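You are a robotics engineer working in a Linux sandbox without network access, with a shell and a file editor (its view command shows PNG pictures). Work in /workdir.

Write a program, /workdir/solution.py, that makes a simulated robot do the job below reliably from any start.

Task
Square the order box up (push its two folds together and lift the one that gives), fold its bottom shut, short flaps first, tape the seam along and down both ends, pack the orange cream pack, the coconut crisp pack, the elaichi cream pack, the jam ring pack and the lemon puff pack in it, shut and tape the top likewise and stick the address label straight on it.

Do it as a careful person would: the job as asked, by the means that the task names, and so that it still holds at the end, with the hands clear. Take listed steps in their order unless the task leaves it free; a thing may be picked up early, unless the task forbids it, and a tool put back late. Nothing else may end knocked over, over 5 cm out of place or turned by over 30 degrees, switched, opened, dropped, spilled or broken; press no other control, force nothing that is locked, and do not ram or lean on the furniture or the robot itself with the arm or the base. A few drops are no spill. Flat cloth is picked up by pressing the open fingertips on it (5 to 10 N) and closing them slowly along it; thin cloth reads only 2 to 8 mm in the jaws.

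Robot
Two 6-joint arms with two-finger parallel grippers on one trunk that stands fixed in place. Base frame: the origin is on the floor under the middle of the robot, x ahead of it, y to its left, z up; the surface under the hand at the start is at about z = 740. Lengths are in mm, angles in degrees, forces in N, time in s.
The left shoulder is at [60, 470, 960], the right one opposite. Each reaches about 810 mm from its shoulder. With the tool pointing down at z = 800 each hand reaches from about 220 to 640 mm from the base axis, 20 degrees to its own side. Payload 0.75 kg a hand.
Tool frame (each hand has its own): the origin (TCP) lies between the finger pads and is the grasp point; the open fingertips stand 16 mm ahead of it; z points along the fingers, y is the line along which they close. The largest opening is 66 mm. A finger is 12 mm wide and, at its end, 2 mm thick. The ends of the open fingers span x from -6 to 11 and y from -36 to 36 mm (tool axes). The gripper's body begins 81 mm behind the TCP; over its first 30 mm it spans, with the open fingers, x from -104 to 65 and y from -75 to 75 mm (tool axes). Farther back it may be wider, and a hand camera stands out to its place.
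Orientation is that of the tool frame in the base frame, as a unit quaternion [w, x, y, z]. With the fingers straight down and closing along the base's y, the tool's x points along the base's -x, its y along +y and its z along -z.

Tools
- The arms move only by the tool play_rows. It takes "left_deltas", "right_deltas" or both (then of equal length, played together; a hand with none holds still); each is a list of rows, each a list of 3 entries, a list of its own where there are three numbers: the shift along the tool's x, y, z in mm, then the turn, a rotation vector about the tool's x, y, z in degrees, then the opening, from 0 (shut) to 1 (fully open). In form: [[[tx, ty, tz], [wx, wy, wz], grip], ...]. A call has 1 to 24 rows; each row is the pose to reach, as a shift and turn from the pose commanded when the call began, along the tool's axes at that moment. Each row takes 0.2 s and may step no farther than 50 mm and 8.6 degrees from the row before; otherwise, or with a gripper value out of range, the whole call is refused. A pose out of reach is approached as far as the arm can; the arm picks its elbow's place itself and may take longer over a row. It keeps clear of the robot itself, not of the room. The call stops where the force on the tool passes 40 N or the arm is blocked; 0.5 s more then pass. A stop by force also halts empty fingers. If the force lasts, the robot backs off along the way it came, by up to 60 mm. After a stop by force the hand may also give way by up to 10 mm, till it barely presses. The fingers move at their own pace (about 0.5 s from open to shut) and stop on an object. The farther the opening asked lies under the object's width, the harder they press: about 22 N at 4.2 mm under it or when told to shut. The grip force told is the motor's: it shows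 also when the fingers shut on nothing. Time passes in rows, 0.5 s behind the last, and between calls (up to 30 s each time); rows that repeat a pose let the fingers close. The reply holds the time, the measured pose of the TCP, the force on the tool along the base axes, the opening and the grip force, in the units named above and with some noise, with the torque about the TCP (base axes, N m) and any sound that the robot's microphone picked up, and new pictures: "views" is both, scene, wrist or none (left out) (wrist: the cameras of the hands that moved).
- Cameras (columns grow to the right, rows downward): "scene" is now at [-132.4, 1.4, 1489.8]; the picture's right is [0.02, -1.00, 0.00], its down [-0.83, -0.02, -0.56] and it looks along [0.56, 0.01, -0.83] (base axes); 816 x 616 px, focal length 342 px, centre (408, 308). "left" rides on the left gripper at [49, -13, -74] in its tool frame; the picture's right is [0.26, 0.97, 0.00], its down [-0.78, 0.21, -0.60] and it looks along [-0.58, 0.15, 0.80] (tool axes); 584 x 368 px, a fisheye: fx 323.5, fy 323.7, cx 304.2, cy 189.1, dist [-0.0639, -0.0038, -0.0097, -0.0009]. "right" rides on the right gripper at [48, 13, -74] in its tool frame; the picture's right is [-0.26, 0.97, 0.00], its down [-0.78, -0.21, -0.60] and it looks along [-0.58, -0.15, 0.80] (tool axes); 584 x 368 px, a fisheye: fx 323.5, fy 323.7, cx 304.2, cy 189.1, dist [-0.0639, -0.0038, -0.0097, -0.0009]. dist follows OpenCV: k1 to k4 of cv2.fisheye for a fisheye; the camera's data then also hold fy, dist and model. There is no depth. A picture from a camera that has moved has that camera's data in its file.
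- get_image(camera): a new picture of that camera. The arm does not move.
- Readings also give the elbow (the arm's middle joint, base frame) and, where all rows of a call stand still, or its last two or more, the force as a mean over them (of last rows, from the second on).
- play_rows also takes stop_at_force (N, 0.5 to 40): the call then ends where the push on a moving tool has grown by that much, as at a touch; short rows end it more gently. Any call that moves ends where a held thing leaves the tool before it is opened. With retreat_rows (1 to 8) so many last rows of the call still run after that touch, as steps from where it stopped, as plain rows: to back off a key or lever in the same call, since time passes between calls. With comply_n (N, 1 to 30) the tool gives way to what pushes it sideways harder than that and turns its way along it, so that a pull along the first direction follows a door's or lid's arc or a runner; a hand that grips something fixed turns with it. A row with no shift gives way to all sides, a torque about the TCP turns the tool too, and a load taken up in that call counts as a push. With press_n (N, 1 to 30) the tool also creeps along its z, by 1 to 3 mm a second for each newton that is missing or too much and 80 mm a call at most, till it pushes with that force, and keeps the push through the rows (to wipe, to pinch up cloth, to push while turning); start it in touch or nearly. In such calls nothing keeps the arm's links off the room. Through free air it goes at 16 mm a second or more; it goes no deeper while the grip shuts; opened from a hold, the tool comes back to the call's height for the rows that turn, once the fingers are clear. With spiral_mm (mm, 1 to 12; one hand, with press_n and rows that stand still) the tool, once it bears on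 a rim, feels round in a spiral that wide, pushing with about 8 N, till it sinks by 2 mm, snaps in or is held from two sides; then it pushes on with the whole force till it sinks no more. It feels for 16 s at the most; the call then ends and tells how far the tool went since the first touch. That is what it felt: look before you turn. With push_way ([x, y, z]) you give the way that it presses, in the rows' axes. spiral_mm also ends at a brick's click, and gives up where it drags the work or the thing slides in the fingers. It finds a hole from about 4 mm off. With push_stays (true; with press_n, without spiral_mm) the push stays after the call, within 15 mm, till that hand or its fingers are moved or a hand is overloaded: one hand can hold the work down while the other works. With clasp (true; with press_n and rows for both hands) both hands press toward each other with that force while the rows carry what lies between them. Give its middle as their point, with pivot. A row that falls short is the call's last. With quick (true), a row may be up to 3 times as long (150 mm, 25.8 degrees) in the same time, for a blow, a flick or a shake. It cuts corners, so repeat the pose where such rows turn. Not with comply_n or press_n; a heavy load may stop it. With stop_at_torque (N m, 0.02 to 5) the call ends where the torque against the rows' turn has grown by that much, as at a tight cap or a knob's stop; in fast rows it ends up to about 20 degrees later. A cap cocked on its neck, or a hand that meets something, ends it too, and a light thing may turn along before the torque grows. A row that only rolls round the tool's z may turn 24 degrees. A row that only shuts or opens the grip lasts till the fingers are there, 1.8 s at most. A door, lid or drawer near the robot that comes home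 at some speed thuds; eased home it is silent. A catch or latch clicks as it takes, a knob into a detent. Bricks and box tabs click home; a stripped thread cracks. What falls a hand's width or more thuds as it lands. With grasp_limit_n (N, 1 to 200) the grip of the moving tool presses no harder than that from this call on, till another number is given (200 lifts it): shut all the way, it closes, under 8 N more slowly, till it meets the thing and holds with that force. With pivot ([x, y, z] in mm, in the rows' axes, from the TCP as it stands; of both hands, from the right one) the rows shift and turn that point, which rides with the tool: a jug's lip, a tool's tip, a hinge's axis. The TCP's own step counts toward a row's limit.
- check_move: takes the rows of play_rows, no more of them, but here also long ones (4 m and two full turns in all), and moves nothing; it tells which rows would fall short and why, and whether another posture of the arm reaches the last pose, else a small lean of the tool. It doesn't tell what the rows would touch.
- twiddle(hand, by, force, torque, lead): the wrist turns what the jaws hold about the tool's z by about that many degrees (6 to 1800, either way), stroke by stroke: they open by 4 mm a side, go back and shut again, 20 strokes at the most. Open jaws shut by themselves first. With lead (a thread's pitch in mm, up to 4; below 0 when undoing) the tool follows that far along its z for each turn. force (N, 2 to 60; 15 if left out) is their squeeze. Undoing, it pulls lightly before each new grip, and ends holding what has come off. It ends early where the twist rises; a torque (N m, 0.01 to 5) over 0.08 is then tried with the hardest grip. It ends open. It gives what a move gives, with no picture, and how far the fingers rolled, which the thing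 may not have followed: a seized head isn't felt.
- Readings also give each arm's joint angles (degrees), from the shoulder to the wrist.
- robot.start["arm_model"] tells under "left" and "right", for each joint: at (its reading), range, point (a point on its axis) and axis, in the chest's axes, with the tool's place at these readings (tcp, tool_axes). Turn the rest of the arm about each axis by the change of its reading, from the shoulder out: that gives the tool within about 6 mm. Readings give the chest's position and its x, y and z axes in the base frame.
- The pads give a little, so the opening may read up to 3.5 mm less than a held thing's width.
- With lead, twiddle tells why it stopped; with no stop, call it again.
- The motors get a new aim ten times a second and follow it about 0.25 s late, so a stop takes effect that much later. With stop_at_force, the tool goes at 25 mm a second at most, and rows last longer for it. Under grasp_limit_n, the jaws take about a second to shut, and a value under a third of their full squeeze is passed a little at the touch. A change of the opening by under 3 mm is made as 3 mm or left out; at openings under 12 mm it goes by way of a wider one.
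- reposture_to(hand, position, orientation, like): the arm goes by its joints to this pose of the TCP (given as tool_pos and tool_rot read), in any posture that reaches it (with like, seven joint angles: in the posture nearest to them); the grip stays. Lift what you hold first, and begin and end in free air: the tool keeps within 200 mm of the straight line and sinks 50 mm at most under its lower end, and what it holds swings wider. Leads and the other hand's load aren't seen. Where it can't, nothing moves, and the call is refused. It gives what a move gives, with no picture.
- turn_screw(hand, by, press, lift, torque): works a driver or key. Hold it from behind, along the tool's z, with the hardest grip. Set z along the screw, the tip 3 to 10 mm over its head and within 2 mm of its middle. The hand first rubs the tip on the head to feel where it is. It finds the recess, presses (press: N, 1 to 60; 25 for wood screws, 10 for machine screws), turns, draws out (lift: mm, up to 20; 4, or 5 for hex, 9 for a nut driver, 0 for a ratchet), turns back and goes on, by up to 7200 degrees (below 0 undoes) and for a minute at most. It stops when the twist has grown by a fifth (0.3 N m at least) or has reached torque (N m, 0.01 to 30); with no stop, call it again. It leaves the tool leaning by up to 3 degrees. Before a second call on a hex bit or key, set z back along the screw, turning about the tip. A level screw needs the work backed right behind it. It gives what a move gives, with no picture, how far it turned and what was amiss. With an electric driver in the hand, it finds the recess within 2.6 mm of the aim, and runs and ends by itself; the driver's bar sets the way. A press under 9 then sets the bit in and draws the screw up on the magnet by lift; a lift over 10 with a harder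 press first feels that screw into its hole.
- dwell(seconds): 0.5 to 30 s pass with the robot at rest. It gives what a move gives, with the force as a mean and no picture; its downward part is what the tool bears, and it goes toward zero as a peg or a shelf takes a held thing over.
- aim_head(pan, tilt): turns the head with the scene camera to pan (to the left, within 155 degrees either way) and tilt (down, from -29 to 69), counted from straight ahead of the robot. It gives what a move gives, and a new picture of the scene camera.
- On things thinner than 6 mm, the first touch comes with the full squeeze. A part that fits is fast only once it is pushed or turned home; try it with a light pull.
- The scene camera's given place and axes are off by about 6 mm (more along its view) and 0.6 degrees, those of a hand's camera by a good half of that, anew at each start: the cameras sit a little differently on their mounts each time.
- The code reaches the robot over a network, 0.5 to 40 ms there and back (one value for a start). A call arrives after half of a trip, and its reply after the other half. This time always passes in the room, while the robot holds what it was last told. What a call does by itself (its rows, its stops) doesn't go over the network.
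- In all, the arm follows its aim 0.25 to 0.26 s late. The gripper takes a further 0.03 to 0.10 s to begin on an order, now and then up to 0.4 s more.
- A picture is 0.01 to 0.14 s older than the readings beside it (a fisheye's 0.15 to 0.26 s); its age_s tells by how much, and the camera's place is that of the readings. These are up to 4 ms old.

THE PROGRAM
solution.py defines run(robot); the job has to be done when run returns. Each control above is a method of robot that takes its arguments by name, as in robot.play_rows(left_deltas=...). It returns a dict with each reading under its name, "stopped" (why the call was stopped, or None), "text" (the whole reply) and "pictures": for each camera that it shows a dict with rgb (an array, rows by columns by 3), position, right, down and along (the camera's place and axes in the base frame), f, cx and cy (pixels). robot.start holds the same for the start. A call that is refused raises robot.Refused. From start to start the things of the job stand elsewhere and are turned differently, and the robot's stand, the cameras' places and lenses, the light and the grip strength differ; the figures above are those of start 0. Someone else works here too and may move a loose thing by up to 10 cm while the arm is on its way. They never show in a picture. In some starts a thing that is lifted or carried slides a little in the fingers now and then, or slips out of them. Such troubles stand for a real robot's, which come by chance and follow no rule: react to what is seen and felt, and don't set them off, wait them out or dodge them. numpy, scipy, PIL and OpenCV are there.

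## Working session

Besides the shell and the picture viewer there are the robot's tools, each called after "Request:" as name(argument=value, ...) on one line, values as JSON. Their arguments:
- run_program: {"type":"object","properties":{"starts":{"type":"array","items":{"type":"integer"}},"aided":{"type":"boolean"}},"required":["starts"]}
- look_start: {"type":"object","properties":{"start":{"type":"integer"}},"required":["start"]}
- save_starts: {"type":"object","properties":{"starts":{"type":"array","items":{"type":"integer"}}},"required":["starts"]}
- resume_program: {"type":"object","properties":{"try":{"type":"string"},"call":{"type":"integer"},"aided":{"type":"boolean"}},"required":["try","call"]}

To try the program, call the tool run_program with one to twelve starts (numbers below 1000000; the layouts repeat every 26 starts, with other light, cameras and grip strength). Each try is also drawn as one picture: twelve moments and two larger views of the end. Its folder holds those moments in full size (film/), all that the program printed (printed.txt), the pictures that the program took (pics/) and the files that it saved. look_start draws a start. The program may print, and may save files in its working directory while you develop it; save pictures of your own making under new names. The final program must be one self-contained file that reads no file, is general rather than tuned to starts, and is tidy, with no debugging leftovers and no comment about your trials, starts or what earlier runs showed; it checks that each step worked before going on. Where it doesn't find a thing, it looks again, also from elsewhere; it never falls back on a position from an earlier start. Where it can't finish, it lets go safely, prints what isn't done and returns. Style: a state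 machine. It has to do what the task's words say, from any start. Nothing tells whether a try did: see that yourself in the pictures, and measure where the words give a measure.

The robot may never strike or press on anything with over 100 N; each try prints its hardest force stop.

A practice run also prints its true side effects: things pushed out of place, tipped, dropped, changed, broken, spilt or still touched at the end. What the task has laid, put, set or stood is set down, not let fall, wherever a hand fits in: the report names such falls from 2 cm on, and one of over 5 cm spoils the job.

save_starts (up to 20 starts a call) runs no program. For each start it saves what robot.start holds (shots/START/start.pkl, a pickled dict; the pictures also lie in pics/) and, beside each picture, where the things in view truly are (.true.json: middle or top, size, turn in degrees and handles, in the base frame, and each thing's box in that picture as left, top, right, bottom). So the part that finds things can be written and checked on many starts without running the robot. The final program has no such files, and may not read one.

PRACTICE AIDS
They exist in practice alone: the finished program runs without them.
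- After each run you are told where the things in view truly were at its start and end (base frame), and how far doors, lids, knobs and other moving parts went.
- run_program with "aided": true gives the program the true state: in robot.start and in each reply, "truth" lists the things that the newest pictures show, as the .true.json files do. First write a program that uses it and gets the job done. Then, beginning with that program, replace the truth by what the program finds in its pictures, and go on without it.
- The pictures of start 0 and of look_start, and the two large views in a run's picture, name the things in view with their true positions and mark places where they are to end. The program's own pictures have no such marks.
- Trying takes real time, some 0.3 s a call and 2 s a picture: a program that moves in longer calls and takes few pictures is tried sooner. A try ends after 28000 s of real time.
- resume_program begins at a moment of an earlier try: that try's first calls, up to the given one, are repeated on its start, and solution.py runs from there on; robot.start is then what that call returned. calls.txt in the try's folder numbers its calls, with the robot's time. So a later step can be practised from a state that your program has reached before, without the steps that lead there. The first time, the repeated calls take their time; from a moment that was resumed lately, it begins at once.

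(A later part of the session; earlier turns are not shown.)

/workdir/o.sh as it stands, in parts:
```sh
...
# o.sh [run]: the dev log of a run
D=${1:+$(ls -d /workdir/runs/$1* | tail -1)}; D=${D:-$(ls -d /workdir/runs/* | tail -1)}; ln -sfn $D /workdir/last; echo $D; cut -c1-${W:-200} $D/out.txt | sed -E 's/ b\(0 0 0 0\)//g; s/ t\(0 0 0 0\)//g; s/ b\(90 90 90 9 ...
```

```bash
cd /workdir; cat tap.py; cat ed.py
```

```text
"""development tap around the robot: log, pictures, truth, snapshots"""
import os,sys,pickle,builtins,time
os.environ.setdefault('OMP_NUM_THREADS','1')
from lib import *
np.set_printoptions(precision=1,suppress=True,linewidth=220)
_out=[None]
def say(*a):
    builtins.print(*a,file=_out[0] or sys.stdout,flush=True)
class Tap:
    def __init__(s,robot,n=0):
        _out[0]=open('out.txt','w'); s.robot=robot; s.Refused=robot.Refused; s.start=robot.start; s.n=n; s.truth={}; s.now={}; s.log=open('log.pkl','wb'); s.take('start',{},robot.start)
    def take(s,name,k,r):
        if r.get('truth'): s.now={t['name'].replace('order box ',''):t for t in r['truth']}; s.truth.update(s.now)
        for c,d in (r.get('pictures') or {}).items():
            os.makedirs('p',exist_ok=True); cv2.imwrite(f'p/{s.n:03d}_{c}.png',d['rgb'][...,::-1])
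        s.reply=r; s.t=r.get('time',getattr(s,'t',0) if 't' in s.__dict__ else 0)
        rr={a:b for a,b in r.items() if a not in('pictures','text')}; rr['pictures']={c:{a:b for a,b in d.items() if a!='rgb'} for c,d in (r.get('pictures') or {}).items()}
        pickle.dump(dict(n=s.n,name=name,k=k,r=rr),s.log); s.log.flush()
    def __getattr__(s,name):
        def f(**k):
            try: r=getattr(s.robot,name)(**k)
            except s.Refused as e: say('REFUSED',name,e,I(k.get('like',[]))); raise
            s.n+=1; s.take(name,k,r); return r
        return f
def readlog(run):
    f=open(f'/workdir/runs/{run}/log.pkl','rb'); L=[]
    while True:
        try: L.append(pickle.load(f))
        except EOFError: return L
SHOWQ=[False]
def I(v): return '('+' '.join(str(int(round(x))) for x in v)+')'
def armstr(a):
    p,R=a.pose; return f'{a.name[0].upper()}{I(p)} lag{I(a.lag)} push{I(a.felt)} F{I(a.force)} o{a.opening:.0f}'+(f' q{I(a.q)}' if SHOWQ[0] else '')
def extra(r):
    return {k:v for k,v in r.items() if k not in('text','pictures','truth','time','stopped','taken','arm_model') and not k.startswith(('left_','right_','chest','head')) and 'joints allow' not in k and 'stops so' not in k} or ''
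VERB=[True]
_calls=[None]
def note(*a):
    if _calls[0] is None: _calls[0]=open('calls.log','w')
    builtins.print(*a,file=_calls[0],flush=True)
def where():
    import traceback
    return '/'.join(f'{t.name}:{t.lineno}' for t in traceback.extract_stack() if t.filename.endswith('lib.py') and t.name not in('run','move','go','both','_play','call','travel','reach','swing','<listcomp>','grip'))[-70:]
JOB=[None]
def tbox(job):
    try:
        b,e=truth_box(job.body.robot.now,job.box); return (bs(b) if b else '')+(f' e{e:.0f}' if 5<e<99 else '')+(f" tilt{job.body.robot.now['order box']['tilt']:.0f}" if 'order box' in job.body.robot.now and b and b.roll==90 else '')
    except Exception as x: return 'box?'
def tthing(job,key):
    for n,t in job.body.robot.now.items():
        if key in n and 'tray' not in n and 'feeder' not in n: return f"{I(t.get('centre') or t.get('middle') or t.get('top'))} yaw{t.get('yaw',0):.1f} tilt{t.get('tilt',0):.0f}"
    return '?'
def troller(job):
    """the true roller in the true box's frame (along, across, over the lid)"""
    try:
        T=job.body.robot.now; g=[t for n,t in T.items() if 'gun' in n][0]; b=truth_box(T,job.box)[0]; c=np.array(g['centre']); h=np.array(g['handles'][0])
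        A=job.right.pose[1]@gun_in_hand(*job.gun_seat)[1]; want=unit(h-c); have=A@unit(vec(-93,-17.5,0)); A=turn(np.degrees(np.cross(have,want)))@A
        return 'TR'+I((c+A@ROLLER-b.lid)@turn(Z*b.yaw))+f' box({b.x:.0f} {b.y:.0f} {b.yaw:.0f})'
    except Exception as x: return 'TR?'
def tseat(job):
    try:
        g=[t for n,t in job.body.robot.now.items() if 'gun' in n][0]; c=np.array(g['centre']); h=np.array(g['handles'][0]); p,R=job.right.pose; A=R@gun_in_hand(35,0,0,0)[1]
        for _ in range(3): A=turn(np.degrees(np.cross(A@unit(vec(-93,-17.5,0)),unit(h-c))))@A
        u=(R.T@A)[:,0]; return I([np.degrees(np.arctan2(u[2],-u[0])),*(A.T@(c-p)-GUN_GRASP)])+f'tw{np.degrees(np.arcsin(u[1])):.0f}'
    except Exception: return '?'
def save_job(job,state):
    t=job.body.robot; e=job.__dict__.pop('edges',None); job.body.robot=None; os.makedirs('snap',exist_ok=True)
    pickle.dump((job,state),open(f'snap/{t.n}.pkl','wb')); job.body.robot=t; job.edges=e
class Halt(BaseException): pass
UNTIL=[None]; MAXTROUBLE=[99]
STATES=[]
def _wrap():
    import lib,functools
    play,swing,look=Body._play,Body.swing,Body.look
    def _play(s,plans):
        try: play(s,plans)
        finally: note(s.robot.n,where(),' | '.join(armstr(a) for a in plans),(s.robot.reply['stopped'] or '')[:90],extra(s.robot.reply),(troller(JOB[0]) if JOB[0].right.holds=='gun' else tbox(JOB[0])) if JOB[0] and s.robot.now else '')
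    def _swing(s,arm,q,*a,**k):
        try: swing(s,arm,q,*a,**k)
        finally: note(s.robot.n,where(),'swing',arm.name[0].upper()+I(arm.pose[0]),'q'+I(arm.q),(s.robot.reply['stopped'] or '')[:90],extra(s.robot.reply))
    def _look(s,arm=None):
        v=look(s,arm); v.n=s.robot.n; d={k:x for k,x in v.__dict__.items() if k not in('rgb','arm')}; d['name']=arm.name if arm else 'scene'; d['truth']=s.robot.now
        os.makedirs('p',exist_ok=True)
        if JOB[0]: d['box']=JOB[0].box
        pickle.dump(d,open(f'p/{v.n:03d}_{d["name"]}.pkl','wb')); note(v.n,where(),'look',d['name'])
        return v
    Body._play,Body.swing,Body.look=_play,_swing,_look
    lib.print=lambda *a:(say('  !!',JOB[0].body.robot.n,*a),builtins.print(*a))
    def after(name,text):
        f=getattr(Job,name)
        @functools.wraps(f)
        def g(s,*a,**k):
            r=f(s,*a,**k); say('   ',s.body.robot.n,name,text(s,r,*a)); return r
        setattr(Job,name,g)
    fp=lib.fit_place
    def fit_place(view,shape,place,*a):
        r=fp(view,shape,place,*a)
        if JOB[0] and getattr(view,'arm',None) and not DRY[0]: say('     ',JOB[0].body.robot.n,'fit',shape[0][0],I(r[0].p),f'{r[0].yaw:.0f} share {r[1]:.2f} off',I((r[0].p-place.p)@place.axes))
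        return r
    lib.fit_place=fit_place
    after('see_box',lambda s,r,*a:f'{bs(s.box)} c{s.edges.clarity(s.box):.2f} T{tbox(s)}' if not DRY[0] else '')
    after('see_flaps',lambda s,r,*a:f'{bs(s.box)} T{tbox(s)}')
    after('see_shear',lambda s,r,*a:f'{bs(s.box)}')
    after('see_gun',lambda s,r:f'{I(s.gun.p)} {s.gun.yaw:.1f} T{tthing(s,"gun")}')
    after('see_pack',lambda s,r,n:f'{n} {I(r.p)} {r.yaw:.1f} T{tthing(s,n)}')
    after('see_gun_in_hand',lambda s,r:f'seat{s.gun_seat} T{tseat(s)} {I((s.right.pose[0]+s.right.pose[1]@s.right.contact-s.box.lid)@turn(Z*s.box.yaw))} {troller(s)}')
    after('gun_sag',lambda s,r,*a:f'{r:.0f} T{tseat(s)}')
    after('see_roller',lambda s,r:f'seat{s.gun_seat} aside {r:.0f} T{tseat(s)} {I((s.right.pose[0]+s.right.pose[1]@s.right.contact-s.box.lid)@turn(Z*s.box.yaw)-r*X)} {troller(s)}')
    after('roll_tape',lambda s,r,*a:f'{a[-1]} rips {r} {s.body.heard.count("snap")*"SNAP"} {armstr(s.right)} {troller(s)}')
    for name in Job.STATES if hasattr(Job,'STATES') else [n for n,f in vars(Job).items() if callable(f) and f.__code__.co_firstlineno>=Job.survey.__code__.co_firstlineno and f.__code__.co_argcount==1 and ('return self.' in __import__('inspect').getsource(f) or n=='return_gun') and not n.startswith('see_')]:
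        def make(f,name):
            @functools.wraps(f)
            def g(s):
                key=(name,len(s.to_do)); s.tries[key]-=1; save_job(s,name); s.tries[key]+=1
                say(f'== {s.body.robot.n} {name} try{s.attempt} t={s.body.robot.t:.0f} real={time.time()-T0:.0f}',tbox(s) if s.body.robot.now else '')
                if UNTIL[0] and UNTIL[0](s,name): raise Halt
                try: return f(s)
                except Trouble as e:
                    import traceback
                    say('  !! at','/'.join(f'{t.name}:{t.lineno}' for t in traceback.extract_tb(e.__traceback__) if t.filename.endswith('lib.py')))
                    MAXTROUBLE[0]-=1
                    if MAXTROUBLE[0]<0: say('  !!',s.body.robot.n,e); raise Halt
                    raise
            return g
        setattr(Job,name,make(getattr(Job,name),name)); STATES.append(name)
DRY=[False]; T0=time.time()
_wrap()
def dev(robot,run=None,n=0,until=None,troubles=99,state=None,before=None):
    """runs the job, from a snapshot if one is named"""
    if run:
        job,name=pickle.load(open(f'/workdir/runs/{run}/snap/{n}.pkl','rb')); job.body.robot=Tap(robot,n)
    else: job,name=Job(Tap(robot)),None
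    if not hasattr(job,'bare'): job.bare=[up_first_end, onto_seam, along_seam, down_last_end]
    JOB[0]=job; MAXTROUBLE[0]=troubles
    UNTIL[0]=(lambda s,name:name==until) if isinstance(until,str) else until
    name=state or name
    try:
        if before: before(job)
        job.run(name and getattr(job,name))
    except Halt:
        say('HALT',job.body.robot.n)
        if not DRY[0]: job.body.look()
    except Exception:
        import traceback; say(traceback.format_exc()[-1500:])
    say('END',job.body.robot.n,f't={job.body.robot.t:.0f} real={time.time()-T0:.0f}')
    return job
def loadview(f):
    f=f[:-4] if f[-4]=='.' else f
    v=View.__new__(View); v.__dict__.update(pickle.load(open(f+'.pkl','rb'))); v.rgb=cv2.imread(f+'.png')[...,::-1].copy(); v.arm=None; return v
def angles(b):
    T=b.robot.now
    say('   ANG',' '.join(f"{''.join(w[0] for w in n.split())}={t['now']:.3g}" for n,t in sorted(T.items()) if 'now' in t),'| box',*[T.get('order box',{}).get(k) for k in('centre','yaw','tilt')])
def tell(b,*names):
    for n,t in b.robot.now.items():
        if any(k in n for k in names): say('   T',n,{k:v for k,v in t.items() if k not in('name','box','moves','shut_open')})
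def save(f,im): cv2.imwrite(f,np.ascontiguousarray(im[...,::-1]))
def tip(p,R,g=None,f=None): return (p-TIP*R[:,2],R,g,f)
def lookpose(arm,target,direction,dist,up=Z):
    s=-arm.side; cam=vec(48.5,13*s,-74); al=unit([-0.58,-0.15*s,0.8]); dn=unit([-0.78,-0.21*s,-0.6])
    R=frame(direction,up)@frame(al,dn).T
    return np.array(target)-unit(direction)*dist-R@cam,R
def best(arm,p,R):
    qs=[q for q in postures(arm.shoulder,p,R) if joint_room(q)>4]
    if not qs: raise Trouble(f'no posture {p}')
    return max(qs,key=lambda q:q[4])
def ortho(v,o,ex,ey,xr,yr,s=2.0,grid=20):
    xs=np.arange(xr[0],xr[1],1/s); ys=np.arange(yr[0],yr[1],1/s)
    u=v.pixel(o+xs[None,:,None]*ex+ys[:,None,None]*ey).astype(np.float32); im=cv2.remap(v.rgb,u[...,0],u[...,1],cv2.INTER_CUBIC)
    if grid:
        gx=range(int(np.ceil(xr[0]/grid))*grid,int(xr[1]),grid); gy=range(int(np.ceil(yr[0]/grid))*grid,int(yr[1]),grid)
        for x in gx:
            for y in gy: cv2.circle(im,(int((x-xr[0])*s),int((y-yr[0])*s)),1,(0,255,255),-1)
            if x%(2*grid)==0: cv2.putText(im,str(x),(int((x-xr[0])*s)-8,10),0,0.35,(0,255,255),1)
        for y in gy:
            if y%(2*grid)==0: cv2.putText(im,str(y),(0,int((y-yr[0])*s)+4),0,0.35,(0,255,255),1)
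    return im
FRONT=[1]
def true_box(b,T=None):
    """centre and axes (length, width, height) of the squared box from the truth"""
    T=T or b.robot.now; P=[];Q=[]
    S={'front':vec(0,-1,0),'back':vec(0,1,0),'left':vec(1,0,0),'right':vec(-1,0,0)}
    for n,t in T.items():
        w=n.split(); c=t.get('centre') or t.get('middle')
        if n=='order box': w=['front','wall']
        if w[0] not in S or c is None: continue
        s=S[w[0]]; long=s[1]!=0; p=s*(92 if long else 132)
        if w[-1]=='flap':
            a=t['now']; u=Z*(1 if w[1]=='top' else -1); p=s*(90 if long else 130)+u*(53 if long else 49)+46*(u*cosd(a)-s*sind(a))+2*(s*cosd(a)+u*sind(a))
        P.append(p); Q.append(c)
        if n=='order box' and len([m for m in T if 'wall' in m or 'flap' in m])<4 and abs(c[2]-795)<20 and t['tilt']<5:
            u=turn(Z*t['yaw'])[:,0]*FRONT[0]; P+=[p+X*100,p-X*100,p+Z*50]; Q+=[np.array(c)+u*100,np.array(c)-u*100,np.array(c)+Z*50]
    P=np.array(P); Q=np.array(Q,float); u,_,vt=np.linalg.svd((Q-Q.mean(0)).T@(P-P.mean(0))); R=u@np.diag([1,1,np.linalg.det(u@vt)])@vt
    p=Q.mean(0)-R@P.mean(0); return p,R,np.abs(P@R.T+p-Q).max()
def boxstr(b):
    T=b.robot.now
    try: p,R,e=true_box(b); s=f'box{I(p)} l{heading(R[:,0]):.0f}/{np.degrees(np.arcsin(R[2,0])):.0f} w/{np.degrees(np.arcsin(R[2,1])):.0f} h/{np.degrees(np.arcsin(R[2,2])):.0f} e{e:.0f}'
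    except Exception as x: s='box?'
    return s+' '+' '.join(f"{''.join(w[0] for w in n.split())}={t['now']:.0f}" for n,t in sorted(T.items()) if 'now' in t and (abs(t['now'])>1.5) and n!='back wall')
def show(b,t='',*arms): say(b.robot.n,t,*[armstr(a) for a in arms],boxstr(b))
def truth_box(T,old=None):
    """Box record from a truth dict"""
    T={n.replace('order box ',''):t for n,t in T.items()}; N=('front','left','back','right')
    sh=[T[k]['now'] if k!='back wall' else 180-T[k]['now'] for k in('left wall','right wall','back wall') if k in T]
    fl={e:tuple(T.get(f'{n} {e} flap',{}).get('now',getattr(old,e)[i] if old else 0) for i,n in enumerate(N)) for e in('bottom','top')}
    sh=sh[0] if sh else (old.shear if old else 90); best=None
    for roll in(0,90,180,270):
        m=Box(0,0,0,roll,sh,**fl); P=[];Q=[]
        for i,n in enumerate(N):
            for k,j in((f'{n} wall' if i else 'order box',i),(f'{n} bottom flap',4+2*i),(f'{n} top flap',5+2*i)):
                if k in T: P.append(m.panels[j].mean(0)); Q.append(T[k].get('centre') or T[k]['middle'])
        if len(P)<2: return None,99
        P=np.array(P); Q=np.array(Q,float); a=(P-P.mean(0))[:,:2]@[1,1j]; c=(Q-Q.mean(0))[:,:2]@[1,1j]; yaw=np.degrees(np.angle((c*a.conj()).sum()))
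        R=turn(Z*yaw); t=Q.mean(0)-R@P.mean(0); e=np.abs(P@R.T+t*(1,1,0)-Q).max()
        if best is None or e<best[1]: best=(replace(m,x=t[0],y=t[1],yaw=yaw),e)
    return best
def bs(b): return f'[{b.x:.1f} {b.y:.1f} yaw{b.yaw:.1f} r{b.roll} s{b.shear:.0f} b{I(b.bottom)} t{I(b.top)}]' if b else 'None'
def draw_box(v,box,s=3,col=(0,255,255)):
    u=v.pixel(box.panels.reshape(-1,3)); a=np.maximum(u.min(0).astype(int)-15,0); c=u.max(0).astype(int)+15
    im=cv2.resize(v.rgb[a[1]:c[1],a[0]:c[0]],None,fx=s,fy=s,interpolation=cv2.INTER_CUBIC)
    for p in (v.pixel(box.edges(v.p).mean(1))-a+.5)*s-.5: cv2.circle(im,tuple(np.rint(p).astype(int).tolist()),1,col,-1)
    return im
def sheet(ims,cols,h,f='/workdir/tmp/m.png',names=None):
    ims=[cv2.resize(i,(int(i.shape[1]*h/i.shape[0]),h),interpolation=cv2.INTER_AREA) for i in ims]; w=max(i.shape[1] for i in ims); out=np.zeros((h*((len(ims)-1)//cols+1),w*cols,3),np.uint8)
    for k,i in enumerate(ims):
        out[k//cols*h:k//cols*h+h,k%cols*w:k%cols*w+i.shape[1]]=i
        if names: cv2.putText(out,str(names[k]),(k%cols*w+2,k//cols*h+12),0,.45,(255,255,0),1)
    save(f,out)
def view010(s):
    L=readlog(f'010_start{s}'); e=[e for e in L if e['n']==2][0]['r']; d=dict(e['pictures']['scene']); d['rgb']=cv2.imread(f'/workdir/runs/010_start{s}/p/002_scene.png')[...,::-1].copy()
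    v=View(d); v.truth={t['name']:t for t in e['truth']}; return v
def view010(s):
    d=pickle.load(open(f'/workdir/runs/010_start{s}/p/002_scene.pkl','rb')); d['rgb']=cv2.imread(f'/workdir/runs/010_start{s}/p/002_scene.png')[...,::-1].copy()
    v=View(d); v.arm=None; v.truth={t['name']:t for t in pickle.load(open(f'/workdir/runs/010_start{s}/log.pkl','rb'))[-1]['r']['truth']}; return v
def sub(f,a,b,n=1):
    import glob
    f=glob.glob(f'/workdir/src/{f}_*.py')[0] if len(f)==1 else f
    s=open(f).read(); assert s.count(a)>=1,(f,a); assert n==0 or s.count(a)==n,(f,a,s.count(a)); open(f,'w').write(s.replace(a,b))
def between(f,a,b,new):
    """replaces from the start of a up to the start of b"""
    import glob
    f=glob.glob(f'/workdir/src/{f}_*.py')[0] if len(f)==1 else f
    s=open(f).read(); assert s.count(a)==1,(f,a,s.count(a)); i=s.index(a); j=s.index(b,i+1) if b else len(s); open(f,'w').write(s[:i]+new+s[j:])
```

```bash
cd /workdir; cat src/a_geom.py src/c_calib.py; ls runs | tail -20; df -h /workdir | tail -1
```

```text
from collections import Counter
from contextlib import suppress
from dataclasses import dataclass, replace
from functools import cached_property, partial

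import cv2
import numpy as np
from scipy.ndimage import map_coordinates
from scipy.spatial.distance import cdist
from scipy.spatial.transform import Rotation

X, Y, Z = np.eye(3)
TABLE = 740.0


class Trouble(Exception):
    """A step did not give the result that it should have."""


# ---------------------------------------------------------------- geometry

def vec(*values):
    return np.array(values, float)


def unit(v):
    return np.asarray(v, float) / np.linalg.norm(v)


def sind(a):
    return np.sin(np.radians(a))


def cosd(a):
    return np.cos(np.radians(a))


def wrap(a, period=360.0):
    return (a + period / 2) % period - period / 2


def heading(v):
    return np.degrees(np.arctan2(v[1], v[0]))


def turn(v):
    """Rotation matrix of a rotation vector in degrees."""
    return cv2.Rodrigues(np.radians(np.asarray(v, float)))[0]


def turn_of(R):
    return np.degrees(Rotation.from_matrix(R).as_rotvec())


def frame(z, y):
    """Tool axes from the way the fingers point and the line they close along."""
    z = unit(z)
    y = unit(y - z * (y @ z))
    return np.column_stack([np.cross(y, z), y, z])


def from_quat(q):
    return Rotation.from_quat([q[1], q[2], q[3], q[0]]).as_matrix()


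def to_quat(R):
    x, y, z, w = Rotation.from_matrix(R).as_quat().tolist()
    return [w, x, y, z]


# -------------------------------------------------------------- kinematics
# Joints: waist, shoulder, elbow, forearm roll, wrist pitch, wrist roll.

UPPER_ARM, FOREARM, HAND, ELBOW_CRANK = 305.9, 300.0, 200.0, 11.25
JOINT_LOW = vec(-175, -104, 2, -175, -105, -175)
JOINT_HIGH = vec(175, 70, 178, 175, 126, 175)


def chain(shoulder, q):
    """Tool position and axes, and a point and the axis of each joint."""
    waist = turn(Z * q[0])
    elbow = shoulder + waist @ vec(sind(q[1] + ELBOW_CRANK), 0, cosd(q[1] + ELBOW_CRANK)) * UPPER_ARM
    fore = waist @ turn(Y * (q[1] + q[2] - 90))
    wrist = elbow + FOREARM * fore[:, 0]
    rolled = fore @ turn(X * q[3])
    hand = rolled @ turn(Y * q[4]) @ turn(X * q[5])
    R = np.column_stack([-hand[:, 2], hand[:, 1], hand[:, 0]])
    points = np.array([shoulder, shoulder, elbow, wrist, wrist, wrist])
    axes = np.array([Z, waist[:, 1], waist[:, 1], fore[:, 0], rolled[:, 1], hand[:, 0]])
    return wrist + HAND * R[:, 2], R, points, axes


def jacobian(shoulder, q, at):
    """Shift of a point (mm) and turn (degrees) for a degree of each joint."""
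    _, _, points, axes = chain(shoulder, q)
    return np.vstack([np.radians(np.cross(axes, at - points)).T, axes.T])


def postures(shoulder, p, R):
    """Both wrist postures that give a tool pose; none if it is out of reach."""
    w = p - HAND * R[:, 2] - shoulder
    d = np.linalg.norm(w)
    if not 60 < d < UPPER_ARM + FOREARM - 0.5:
        return []
    lift = np.degrees(np.arccos((UPPER_ARM ** 2 + d * d - FOREARM ** 2) / (2 * UPPER_ARM * d)))
    bend = np.degrees(np.arccos((d * d - UPPER_ARM ** 2 - FOREARM ** 2) / (2 * UPPER_ARM * FOREARM)))
    arm = [heading(w), np.degrees(np.arctan2(np.hypot(w[0], w[1]), w[2])) - lift - ELBOW_CRANK, bend + ELBOW_CRANK]
    fore = turn(Z * arm[0]) @ turn(Y * (arm[1] + arm[2] - 90))
    M = fore.T @ np.column_stack([R[:, 2], R[:, 1], -R[:, 0]])
    a, b, c = np.degrees([np.arctan2(M[1, 0], -M[2, 0]), np.arccos(np.clip(M[0, 0], -1, 1)),
                          np.arctan2(M[0, 1], M[0, 2])])
    return [vec(*arm, a, b, c), vec(*arm, wrap(a + 180), -b, wrap(c + 180))]


def joint_room(q):
    """Degrees left to the nearest joint limit."""
    return min((q - JOINT_LOW).min(), (JOINT_HIGH - q).min())


# ----------------------------------------------------------------- cameras

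class View:
    """A picture with the pose and the lens of the camera that took it."""

    def __init__(self, picture):
        self.rgb = picture['rgb']
        self.p = np.array(picture['position'], float)
        u, _, vt = np.linalg.svd(np.column_stack([picture['right'], picture['down'], picture['along']]))
        self.R = u @ vt
        self.focal = vec(picture['f'], picture.get('fy', picture['f']))
        self.centre = vec(picture['cx'], picture['cy'])
        self.dist = picture.get('dist')

    def _stretch(self, angle):
        a2, k = angle * angle, self.dist
        return 1 + a2 * (k[0] + a2 * (k[1] + a2 * (k[2] + a2 * k[3])))

    def pixel(self, points):
        q = (np.asarray(points, float) - self.p) @ self.R
        if self.dist is None:
            return q[..., :2] / np.maximum(q[..., 2:], 1.0) * self.focal + self.centre
        r = np.hypot(q[..., 0], q[..., 1]) + 1e-9
        angle = np.arctan2(r, q[..., 2])
        scale = angle * self._stretch(np.minimum(angle, 1.15)) / r
        return q[..., :2] * scale[..., None] * self.focal + self.centre

    def ray(self, pixels):
        m = (np.asarray(pixels, float) - self.centre) / self.focal
        if self.dist is None:
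            q = np.concatenate([m, np.ones_like(m[..., :1])], -1)
        else:
            r = np.linalg.norm(m, axis=-1, keepdims=True) + 1e-9
            angle = r
            for _ in range(10):
                angle = r / self._stretch(np.minimum(angle, 1.15))
            q = np.concatenate([m / r * np.sin(angle), np.cos(angle)], -1)
        q = q @ self.R.T
        return q / np.linalg.norm(q, axis=-1, keepdims=True)

    def on_level(self, pixels, z):
        d = self.ray(pixels)
        return self.p + d * (z - self.p[2]) / d[..., 2:]


# ------------------------------------------------------------- calibration

LABEL_LEVEL = TABLE + 75
REST = {'left': vec(14, -29, 110, 0, 99, 14), 'right': vec(-14, -29, 110, 0, 99, -14)}
SURVEY = {'left': [(-30, -22, 123, -6, 63, -62), (-57, -10, 104, 20, 69, -150), (-43, 35, 35, 11, 64, -135),
                   (-44, 38, 70, 17, 112, -45), (-18, 4, 132, 140, 27, -24), (-66, 19, 115, 68, 68, 120),
                   (-37, 18, 70, 14, 60, 89), (2, 8, 120, -72, 57, 30)],
          'right': [(21, -24, 126, 35, 44, 23), (18, 10, 117, 79, 33, -17), (36, 52, 60, 92, 38, -20),
                    (50, 58, 25, -16, 77, 20), (74, 60, 37, -72, 102, -25), (72, 21, 92, -28, 36, -3),
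                    (18, 7, 87, -6, 42, -150), (7, 29, 72, 51, 89, 19)]}


def finger_mask(views):
    """True where the pictures of one hand show the room and not its own fingers."""
    bright = np.percentile([view.rgb.max(2) for view in views], 70, axis=0)
    return cv2.erode((bright > 0.5 * np.median(bright[:120, 200:400])).astype(np.uint8), np.ones((9, 9))) > 0


def match_features(views, masks):
    """Each view's key points, and the pairs of them that look alike in two views."""
    sift = cv2.SIFT_create(1500, contrastThreshold=0.012)
    pixels, looks, pairs = [], [], {}
    for view, mask in zip(views, masks):
        keys, look = sift.detectAndCompute(cv2.cvtColor(view.rgb, cv2.COLOR_RGB2GRAY), mask)
        if look is None or len(keys) < 10:
            raise Trouble('a camera shows nothing')
        pixels.append(np.array([key.pt for key in keys]) - 0.25)
        looks.append(np.sqrt(look / look.sum(1, keepdims=True)))
    for i in range(len(views)):
        for j in range(i):
            likeness = looks[i] @ looks[j].T
            rows, best = np.arange(len(likeness)), likeness.argmax(1)
            first = likeness[rows, best]
            mutual = likeness.max(0)[best] == first
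            likeness[rows, best] = 0
            good = mutual & (1 - first < 0.6 * (1 - likeness.max(1)))
            pairs[i, j] = np.column_stack([rows[good], best[good]])
    return pixels, pairs


def triangulate(origins, rays):
    across = np.eye(3) - rays[:, :, None] * rays[:, None, :]
    return np.linalg.solve(across.sum(0) + 1e-9 * np.eye(3), np.einsum('nij,nj->i', across, origins))


def landmarks(views, pixels, pairs, gate):
    """Points seen in several views whose rays meet within the gate (degrees), and their sightings."""
    rays = [view.ray(p) for view, p in zip(views, pixels)]
    groups = {}
    for (i, j), found in pairs.items():
        normal = np.cross(views[j].p - views[i].p, rays[i][found[:, 0]])
        miss = np.abs((normal * rays[j][found[:, 1]]).sum(1)) / np.linalg.norm(normal, axis=1)
        for a, b in found[miss < sind(gate)].tolist():
            one, other = groups.get((i, a), {i: a}), groups.get((j, b), {j: b})
            if not one.keys() & other.keys():
                joined = {**one, **other}
                groups.update({key: joined for key in joined.items()})
    points, sightings = [], []
    for group in {id(group): group for group in groups.values()}.values():
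        origins = np.array([views[i].p for i in group])
        ways = np.array([rays[i][k] for i, k in group.items()])
        if len(group) < (3 if gate > 1 else 2) or np.ptp(ways, axis=0).max() < 0.12:
            continue
        point = triangulate(origins, ways)
        cosine = ((point - origins) * ways).sum(1) / np.linalg.norm(point - origins, axis=1)
        if cosine.min() > cosd(gate) and TABLE - 30 < point[2] < TABLE + 350 and 150 < point[0] < 1100:
            sightings += [(i, len(points), *pixels[i][k]) for i, k in group.items()]
            points.append(point)
    return np.array(points), np.array(sightings)


def adjust(views, shifts, prior, points, sightings, on_label):
    """Bundle adjustment; moves the views and returns their summed shifts and each sighting's miss."""
    seen_by, which = sightings[:, :2].astype(int).T
    count = len(views)
    for _ in range(8):
        miss, by_point = np.zeros((len(which), 2)), np.zeros((len(which), 2, 3))
        for i, view in enumerate(views):
            own = seen_by == i
            at = view.pixel(points[which[own]])
            miss[own] = at - sightings[own, 2:]
            by_point[own] = np.stack([view.pixel(points[which[own]] + 0.01 * e) - at for e in np.eye(3)], 2) * 100
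        lever = points[which] - np.array([view.p for view in views])[seen_by]
        by_view = np.concatenate([-by_point, np.radians(np.cross(by_point, lever[:, None]))], 2)
        size = np.linalg.norm(miss, axis=1)
        weight = 2 / (1 + (size / max(0.5, 1.5 * np.median(size))) ** 2)
        view_rows = np.zeros((len(which), 2, count, 6))
        view_rows[np.arange(len(which)), :, seen_by] = by_view
        view_rows = view_rows.reshape(len(which), 2, -1)
        full = np.concatenate([by_point, view_rows, miss[..., None]], 2) * np.sqrt(weight)[:, None, None]
        blocks = np.zeros((len(points), 3, full.shape[2]))
        np.add.at(blocks, which, np.einsum('nai,naj->nij', full[..., :3], full))
        blocks[on_label, 2, 2] += 0.3
        blocks[on_label, 2, -1] += 0.3 * np.clip(points[on_label, 2] - LABEL_LEVEL, -5, 5)
        solved = np.linalg.solve(blocks[..., :3] + 1e-4 * np.eye(3), blocks[..., 3:])
        flat = full[..., 3:].reshape(2 * len(which), -1)
        normal = flat.T @ flat - blocks[..., 3:].reshape(-1, 6 * count + 1).T @ solved.reshape(-1, 6 * count + 1)
        change = -np.linalg.solve(normal[:-1, :-1] + prior, normal[:-1, -1] + prior @ shifts)
        points = points - solved @ np.append(change, 1)
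        shifts = shifts + change
        for view, step in zip(views, change.reshape(-1, 6)):
            view.p, view.R = view.p + step[:3], turn(step[3:]) @ view.R
    return shifts, size


def calibrate(body, views, label):
    """Finds the joint offsets and how the cameras sit from overlapping pictures of the table."""
    for arm in body.arms:
        arm.clear = finger_mask([view for view in views if view.arm is arm])
    spread = np.concatenate([vec(1, 1, 1, 2.5, 1.5, 1.5, 2.5, 2.5, 2.5, 0.35, 0.35, 0.35)] * 2
                            + [vec(6, 6, 8, 0.6, 0.6, 0.6)]) ** 2
    model, loose = np.zeros((6 * len(views), 30)), np.eye(6 * len(views)) * 1e-3
    for i, view in enumerate(views):
        rows = slice(6 * i, 6 * i + 6)
        if view.arm is None:
            model[rows, 24:] = np.eye(6)
        else:
            first = 12 * body.arms.index(view.arm)
            joints = jacobian(view.arm.shoulder, view.q, view.p)
            model[rows, first:first + 12] = np.hstack([joints, np.kron(np.eye(2), view.tool)])
            loose[rows, rows] += joints * vec(0.03, 0.03, 0.03, 0.05, 0.05, 0.05) ** 2 @ joints.T
    prior = np.linalg.inv(model * spread @ model.T + loose)
    pixels, pairs = match_features(views, [view.arm and view.arm.clear.astype(np.uint8) for view in views])
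    shifts = np.zeros(6 * len(views))
    for gate in (5.0, 1.5, 0.5, 0.4):
        points, sightings = landmarks(views, pixels, pairs, gate)
        if len(points) < 40:
            raise Trouble('too few landmarks to calibrate on')
        on_label = (np.abs(points - label) < (45, 30, 8)).all(1) & (gate < 1)
        shifts, miss = adjust(views, shifts, prior, points, sightings, on_label)
    found = spread * (model.T @ prior @ shifts)
    for arm, own in zip(body.arms, found[:24].reshape(2, 12)):
        arm.offset, arm.goal_q = arm.offset + own[:6], arm.goal_q + own[:6]
        arm.mount = (arm.mount[0] + own[6:9], turn(own[9:]) @ arm.mount[1])
    body.head_shift, body.head_turn = body.head_shift + found[24:27], turn(found[27:]) @ body.head_turn
    return np.bincount(sightings[miss < 1.5, 0].astype(int), minlength=len(views))
084_start2
085_start0
085_start1
085_start19
085_start2
085_start4
085_start5
086_start0
086_start19
086_start2
086_start4
086_start5
086_start6
087_start0
087_start2
087_start5
087_start6
087_start8
087_start9
088_start8
/dev/vda        252G  6.2G   75G   8% /
```

```bash
cd /workdir; for s in 0 2 5 6 8 9; do echo "--- $s"; grep -E "^==|!!|END" runs/087_start$s/out.txt | sed -E 's/ b\(0 0 0 0\)//g; s/ t\(0 0 0 0\)//g; s/ b\(90 90 90 90\)/ B/g; s/ t\(90 90 90 90\)/ T/g; s/ real=[0-9]+//' | cut -c1-130 | grep -v " try0 .*r90\|pack try0"; done
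```

```text
--- 0
== 73 park_gun try0 t=75 
== 109 square_up try0 t=110 
== 197 present_box try0 t=323 [385.8 -30.5 yaw90.1 r180 s90]
== 217 shut_flaps try0 t=352 [374.8 -116.8 yaw135.3 r180 s90 b(1 -1 0 0)]
== 263 tape_seam try0 t=464 [387.5 -110.8 yaw143.9 r180 s92 B t(2 0 -1 0)]
  !! at tape_seam:1801/turn_gun:1533/travel:639/swing:332
  !! 289 tape_seam: the right arm was stopped on its way
== 289 tape_seam try1 t=494 [387.5 -111.1 yaw144.1 r180 s92 B t(0 0 -1 0)]
== 401 check_tape try0 t=657 [328.2 -26.1 yaw124.9 r180 s88 b(35 90 89 90) t(6 0 -4 0)]
  !! at check_tape:1827/peek:677
  !! 436 check_tape: the right arm cannot look at [ 600. -157.  919.]
== 440 check_tape try1 t=704 [445.1 -61.0 yaw71.5 r180 s88 b(90 90 90 89)]
  !! at check_tape:1827/peek:677
  !! 445 check_tape: the right arm cannot look at [ 599. -158.  919.]
== 449 check_tape try2 t=714 [445.1 -61.0 yaw71.5 r180 s88 b(90 90 90 89)]
  !! at check_tape:1827/peek:677
  !! 454 check_tape: the right arm cannot look at [ 599. -158.  919.]
== 458 check_tape try3 t=724 [445.1 -61.0 yaw71.5 r180 s88 b(90 90 90 89)]
  !! at check_tape:1827/peek:677
  !! 463 check_tape: the right arm cannot look at [ 599. -157.  919.]
== 467 check_tape try4 t=735 [445.1 -61.0 yaw71.5 r180 s88 b(90 90 90 89)]
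  !! at check_tape:1827/peek:677
  !! 472 check_tape: the right arm cannot look at [ 600. -158.  919.]
== 476 check_tape try5 t=745 [445.1 -61.0 yaw71.5 r180 s88 b(90 90 90 89)]
  !! at check_tape:1827/peek:677
  !! 481 the right arm cannot look at [ 600. -157.  919.]
END 483 t=752
--- 2
== 73 park_gun try0 t=75 
== 107 square_up try0 t=110 
== 196 present_box try0 t=325 [387.9 -26.8 yaw90.7 r180 s89]
== 216 shut_flaps try0 t=355 [374.1 -116.4 yaw136.9 r180 s89 b(0 -1 0 1)]
== 262 tape_seam try0 t=467 [387.1 -108.5 yaw143.9 r180 s92 B]
== 346 check_tape try0 t=583 [387.6 -107.0 yaw143.7 r180 s92 B t(0 0 1 0)]
  !! 389 Tape is missing: onto seam, down last end
== 389 tape_seam try1 t=634 [385.9 -107.0 yaw143.9 r180 s90 B]
  !! at tape_seam:1801/turn_gun:1533/travel:639/swing:332
  !! 422 tape_seam: the right arm was stopped on its way
== 422 tape_seam try2 t=672 [387.2 -107.6 yaw143.8 r180 s92 B t(0 0 1 0)]
  !! at tape_seam:1797/take_gun:1443/see_gun:1328/seek:1307
  !! 438 tape_seam: the tape gun is not to be seen
== 440 tape_seam try3 t=691 [387.1 -107.6 yaw143.8 r180 s92 B t(0 0 1 0)]
  !! at tape_seam:1797/take_gun:1443/see_gun:1328/seek:1307
  !! 453 tape_seam: the tape gun is not to be seen
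== 455 tape_seam try4 t=705 [387.1 -107.6 yaw143.8 r180 s92 B t(0 0 1 0)]
  !! at tape_seam:1797/take_gun:1443/see_gun:1328/seek:1307
  !! 468 tape_seam: the tape gun is not to be seen
== 470 tape_seam try5 t=719 [387.1 -107.6 yaw143.8 r180 s92 B t(0 0 1 0)]
  !! at tape_seam:1797/take_gun:1443/see_gun:1328/seek:1307
  !! 483 tape_seam: the tape gun is not to be seen
  !! 494 Not done: tape its bottom, pack the orange cream pack, pack the coconut crisp pack, pack the elaichi cream pack, pack the
END 494 t=745
--- 5
== 73 park_gun try0 t=76 
== 110 square_up try0 t=113 
== 175 stand_bottom_up try0 t=276 
== 198 present_box try0 t=326 [385.8 -31.1 yaw90.4 r180 s89]
== 218 shut_flaps try0 t=357 [372.5 -120.2 yaw136.6 r180 s89 b(0 -1 0 0)]
== 264 tape_seam try0 t=469 [387.3 -114.4 yaw145.0 r180 s92 B t(0 0 -1 0)]
== 348 check_tape try0 t=584 [387.2 -112.2 yaw145.2 r180 s92 B]
== 390 stand_upright try0 t=635 [385.6 -111.9 yaw145.6 r180 s90 B]
  !! at pack:1858/take_pack:1893/confirm:1341
  !! 475 pack: the coconut crisp pack has been moved
== 481 pack try1 t=769 [379.3 37.0 yaw90.7 r0 s90 B]
  !! at pack:1868/go:384/move:365/_play:379
  !! 573 pack: stopped in row 3 (left hand): the held thing left the tool; the commanded pose is now the measured one
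== 579 pack try1 t=890 [379.3 37.0 yaw90.7 r0 s90 B]
  !! at pack:1858/take_pack:1882/see_pack:1333/seek:1307
  !! 622 pack: the jam ring pack is not to be seen
== 626 pack try2 t=940 [379.3 37.0 yaw90.7 r0 s90 B]
  !! at pack:1858/take_pack:1882/see_pack:1333/seek:1307
  !! 669 pack: the jam ring pack is not to be seen
== 673 pack try3 t=990 [379.3 37.0 yaw90.7 r0 s90 B]
  !! at pack:1858/take_pack:1882/see_pack:1333/seek:1307
  !! 716 pack: the jam ring pack is not to be seen
== 720 pack try4 t=1040 [379.3 37.0 yaw90.7 r0 s90 B]
  !! at pack:1858/take_pack:1882/see_pack:1333/seek:1307
  !! 763 pack: the jam ring pack is not to be seen
== 767 pack try5 t=1090 [379.3 37.0 yaw90.7 r0 s90 B]
  !! at pack:1858/take_pack:1882/see_pack:1333/seek:1307
  !! 810 the jam ring pack is not to be seen
END 812 t=1136
--- 6
== 73 park_gun try0 t=77 
== 107 square_up try0 t=111 
== 195 present_box try0 t=328 [388.9 -33.2 yaw89.2 r180 s91]
== 215 shut_flaps try0 t=359 [372.6 -117.7 yaw137.0 r180 s88 b(0 -1 0 1)]
== 261 tape_seam try0 t=472 [389.8 -113.1 yaw141.8 r180 s91 B]
== 341 check_tape try0 t=585 [387.6 -114.2 yaw141.7 r180 s91 B t(0 0 -1 0)]
== 381 stand_upright try0 t=634 [386.7 -113.9 yaw142.0 r180 s90 B]
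  !! at stand_upright:1842/place_box:1368/slide_box:1411/both:387/move:365/_play:379
  !! 396 stand_upright: stopped in row 3 (left hand): the held thing left the tool; the commanded pose is now the measured one
== 404 stand_upright try1 t=670 [388.7 -36.4 yaw89.1 r180 s91 B]
  !! at stand_upright:1842/place_box:1368/slide_box:1408/approach_both:1357/approach:1349/reach:664/posture_for:658
  !! 410 stand_upright: the right arm has no posture for [564. -88. 987.]
== 415 stand_upright try2 t=685 [388.7 -36.4 yaw89.1 r180 s91 B]
  !! at stand_upright:1842/place_box:1368/slide_box:1408/approach_both:1357/approach:1349/reach:664/posture_for:658
  !! 421 stand_upright: the right arm has no posture for [564. -89. 987.]
== 426 stand_upright try3 t=701 [388.7 -36.4 yaw89.1 r180 s91 B]
  !! at stand_upright:1842/place_box:1368/slide_box:1408/approach_both:1357/approach:1349/reach:664/posture_for:658
  !! 432 stand_upright: the right arm has no posture for [564. -88. 987.]
== 437 stand_upright try4 t=716 [388.7 -36.4 yaw89.1 r180 s91 B]
  !! at stand_upright:1842/place_box:1368/slide_box:1408/approach_both:1357/approach:1349/reach:664/posture_for:658
  !! 443 stand_upright: the right arm has no posture for [564. -89. 987.]
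== 448 stand_upright try5 t=732 [388.7 -36.4 yaw89.1 r180 s91 B]
  !! at stand_upright:1842/place_box:1368/slide_box:1408/approach_both:1357/approach:1349/reach:664/posture_for:658
  !! 454 stand_upright: the right arm has no posture for [564. -89. 987.]
  !! 465 Not done: pack the orange cream pack, pack the coconut crisp pack, pack the elaichi cream pack, pack the jam ring pack, p
END 465 t=754
--- 8
== 73 park_gun try0 t=78 
== 109 square_up try0 t=114 
== 174 stand_bottom_up try0 t=278 
== 197 present_box try0 t=330 [385.0 -30.7 yaw90.2 r180 s89]
== 217 shut_flaps try0 t=361 [377.1 -116.3 yaw135.8 r180 s89 b(1 -1 0 0)]
== 263 tape_seam try0 t=474 [387.3 -110.2 yaw143.5 r180 s92 B t(0 0 -1 0)]
== 345 check_tape try0 t=590 [387.5 -109.8 yaw143.6 r180 s92 B]
  !! 386 Tape is missing: down last end
== 386 tape_seam try1 t=640 [386.0 -109.7 yaw143.8 r180 s90 B]
== 447 check_tape try1 t=728 [387.5 -109.3 yaw143.5 r180 s92 B]
  !! 488 Tape is missing: down last end
== 488 tape_seam try2 t=778 [386.0 -109.7 yaw143.8 r180 s90 B]
== 549 check_tape try2 t=867 [388.2 -109.0 yaw143.6 r180 s92 B]
  !! 590 Tape is missing: down last end
== 590 tape_seam try3 t=916 [387.0 -108.7 yaw143.8 r180 s90 B]
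== 651 check_tape try3 t=1005 [388.4 -108.8 yaw143.7 r180 s92 B t(0 0 1 0)]
  !! 692 Tape is missing: down last end
== 692 tape_seam try4 t=1054 [387.0 -108.7 yaw143.8 r180 s90 B]
== 753 check_tape try4 t=1143 [388.6 -107.4 yaw143.4 r180 s92 B t(0 0 1 0)]
  !! 794 Tape is missing: down last end
== 794 tape_seam try5 t=1192 [386.9 -107.0 yaw143.9 r180 s90 B]
== 855 check_tape try5 t=1280 [388.6 -107.2 yaw143.5 r180 s92 B t(0 0 1 0)]
  !! 896 Tape is missing: down last end
  !! 902 Not done: tape its bottom, pack the orange cream pack, pack the coconut crisp pack, pack the elaichi cream pack, pack the
END 902 t=1336
--- 9
== 73 park_gun try0 t=75 
== 109 square_up try0 t=110 
== 175 stand_bottom_up try0 t=273 
== 198 present_box try0 t=324 [385.9 -29.5 yaw89.6 r180 s90]
== 218 shut_flaps try0 t=354 [372.0 -116.5 yaw136.5 r180 s89 b(1 -1 0 1)]
== 264 tape_seam try0 t=466 [388.1 -111.7 yaw144.6 r180 s92 B t(0 0 -1 0)]
== 345 check_tape try0 t=577 [387.6 -111.5 yaw144.9 r180 s92 B t(0 0 -1 0)]
  !! 385 Tape is missing: down last end
== 385 tape_seam try1 t=625 [386.4 -111.3 yaw145.1 r180 s90 B]
== 446 check_tape try1 t=711 [388.2 -110.1 yaw144.7 r180 s92 B]
  !! 487 Tape is missing: down last end
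== 487 tape_seam try2 t=760 [387.1 -110.0 yaw144.7 r180 s90 B]
== 548 check_tape try2 t=846 [388.8 -109.0 yaw144.7 r180 s92 B t(0 0 1 0)]
  !! 589 Tape is missing: down last end
== 589 tape_seam try3 t=894 [387.3 -108.6 yaw145.3 r180 s90 B]
== 650 check_tape try3 t=980 [388.9 -107.3 yaw144.5 r180 s92 B t(0 0 2 0)]
  !! 691 Tape is missing: down last end
== 691 tape_seam try4 t=1028 [387.9 -107.7 yaw144.7 r180 s90 B]
== 754 check_tape try4 t=1116 [388.6 -107.2 yaw144.5 r180 s92 B t(0 0 2 0)]
  !! 795 Tape is missing: down last end
== 795 tape_seam try5 t=1164 [387.1 -107.0 yaw144.7 r180 s90 B]
== 856 check_tape try5 t=1250 [388.5 -105.7 yaw144.3 r180 s92 B t(0 0 2 0)]
  !! 897 Tape is missing: down last end
  !! 903 Not done: tape its bottom, pack the orange cream pack, pack the coconut crisp pack, pack the elaichi cream pack, pack the
END 903 t=1304
```

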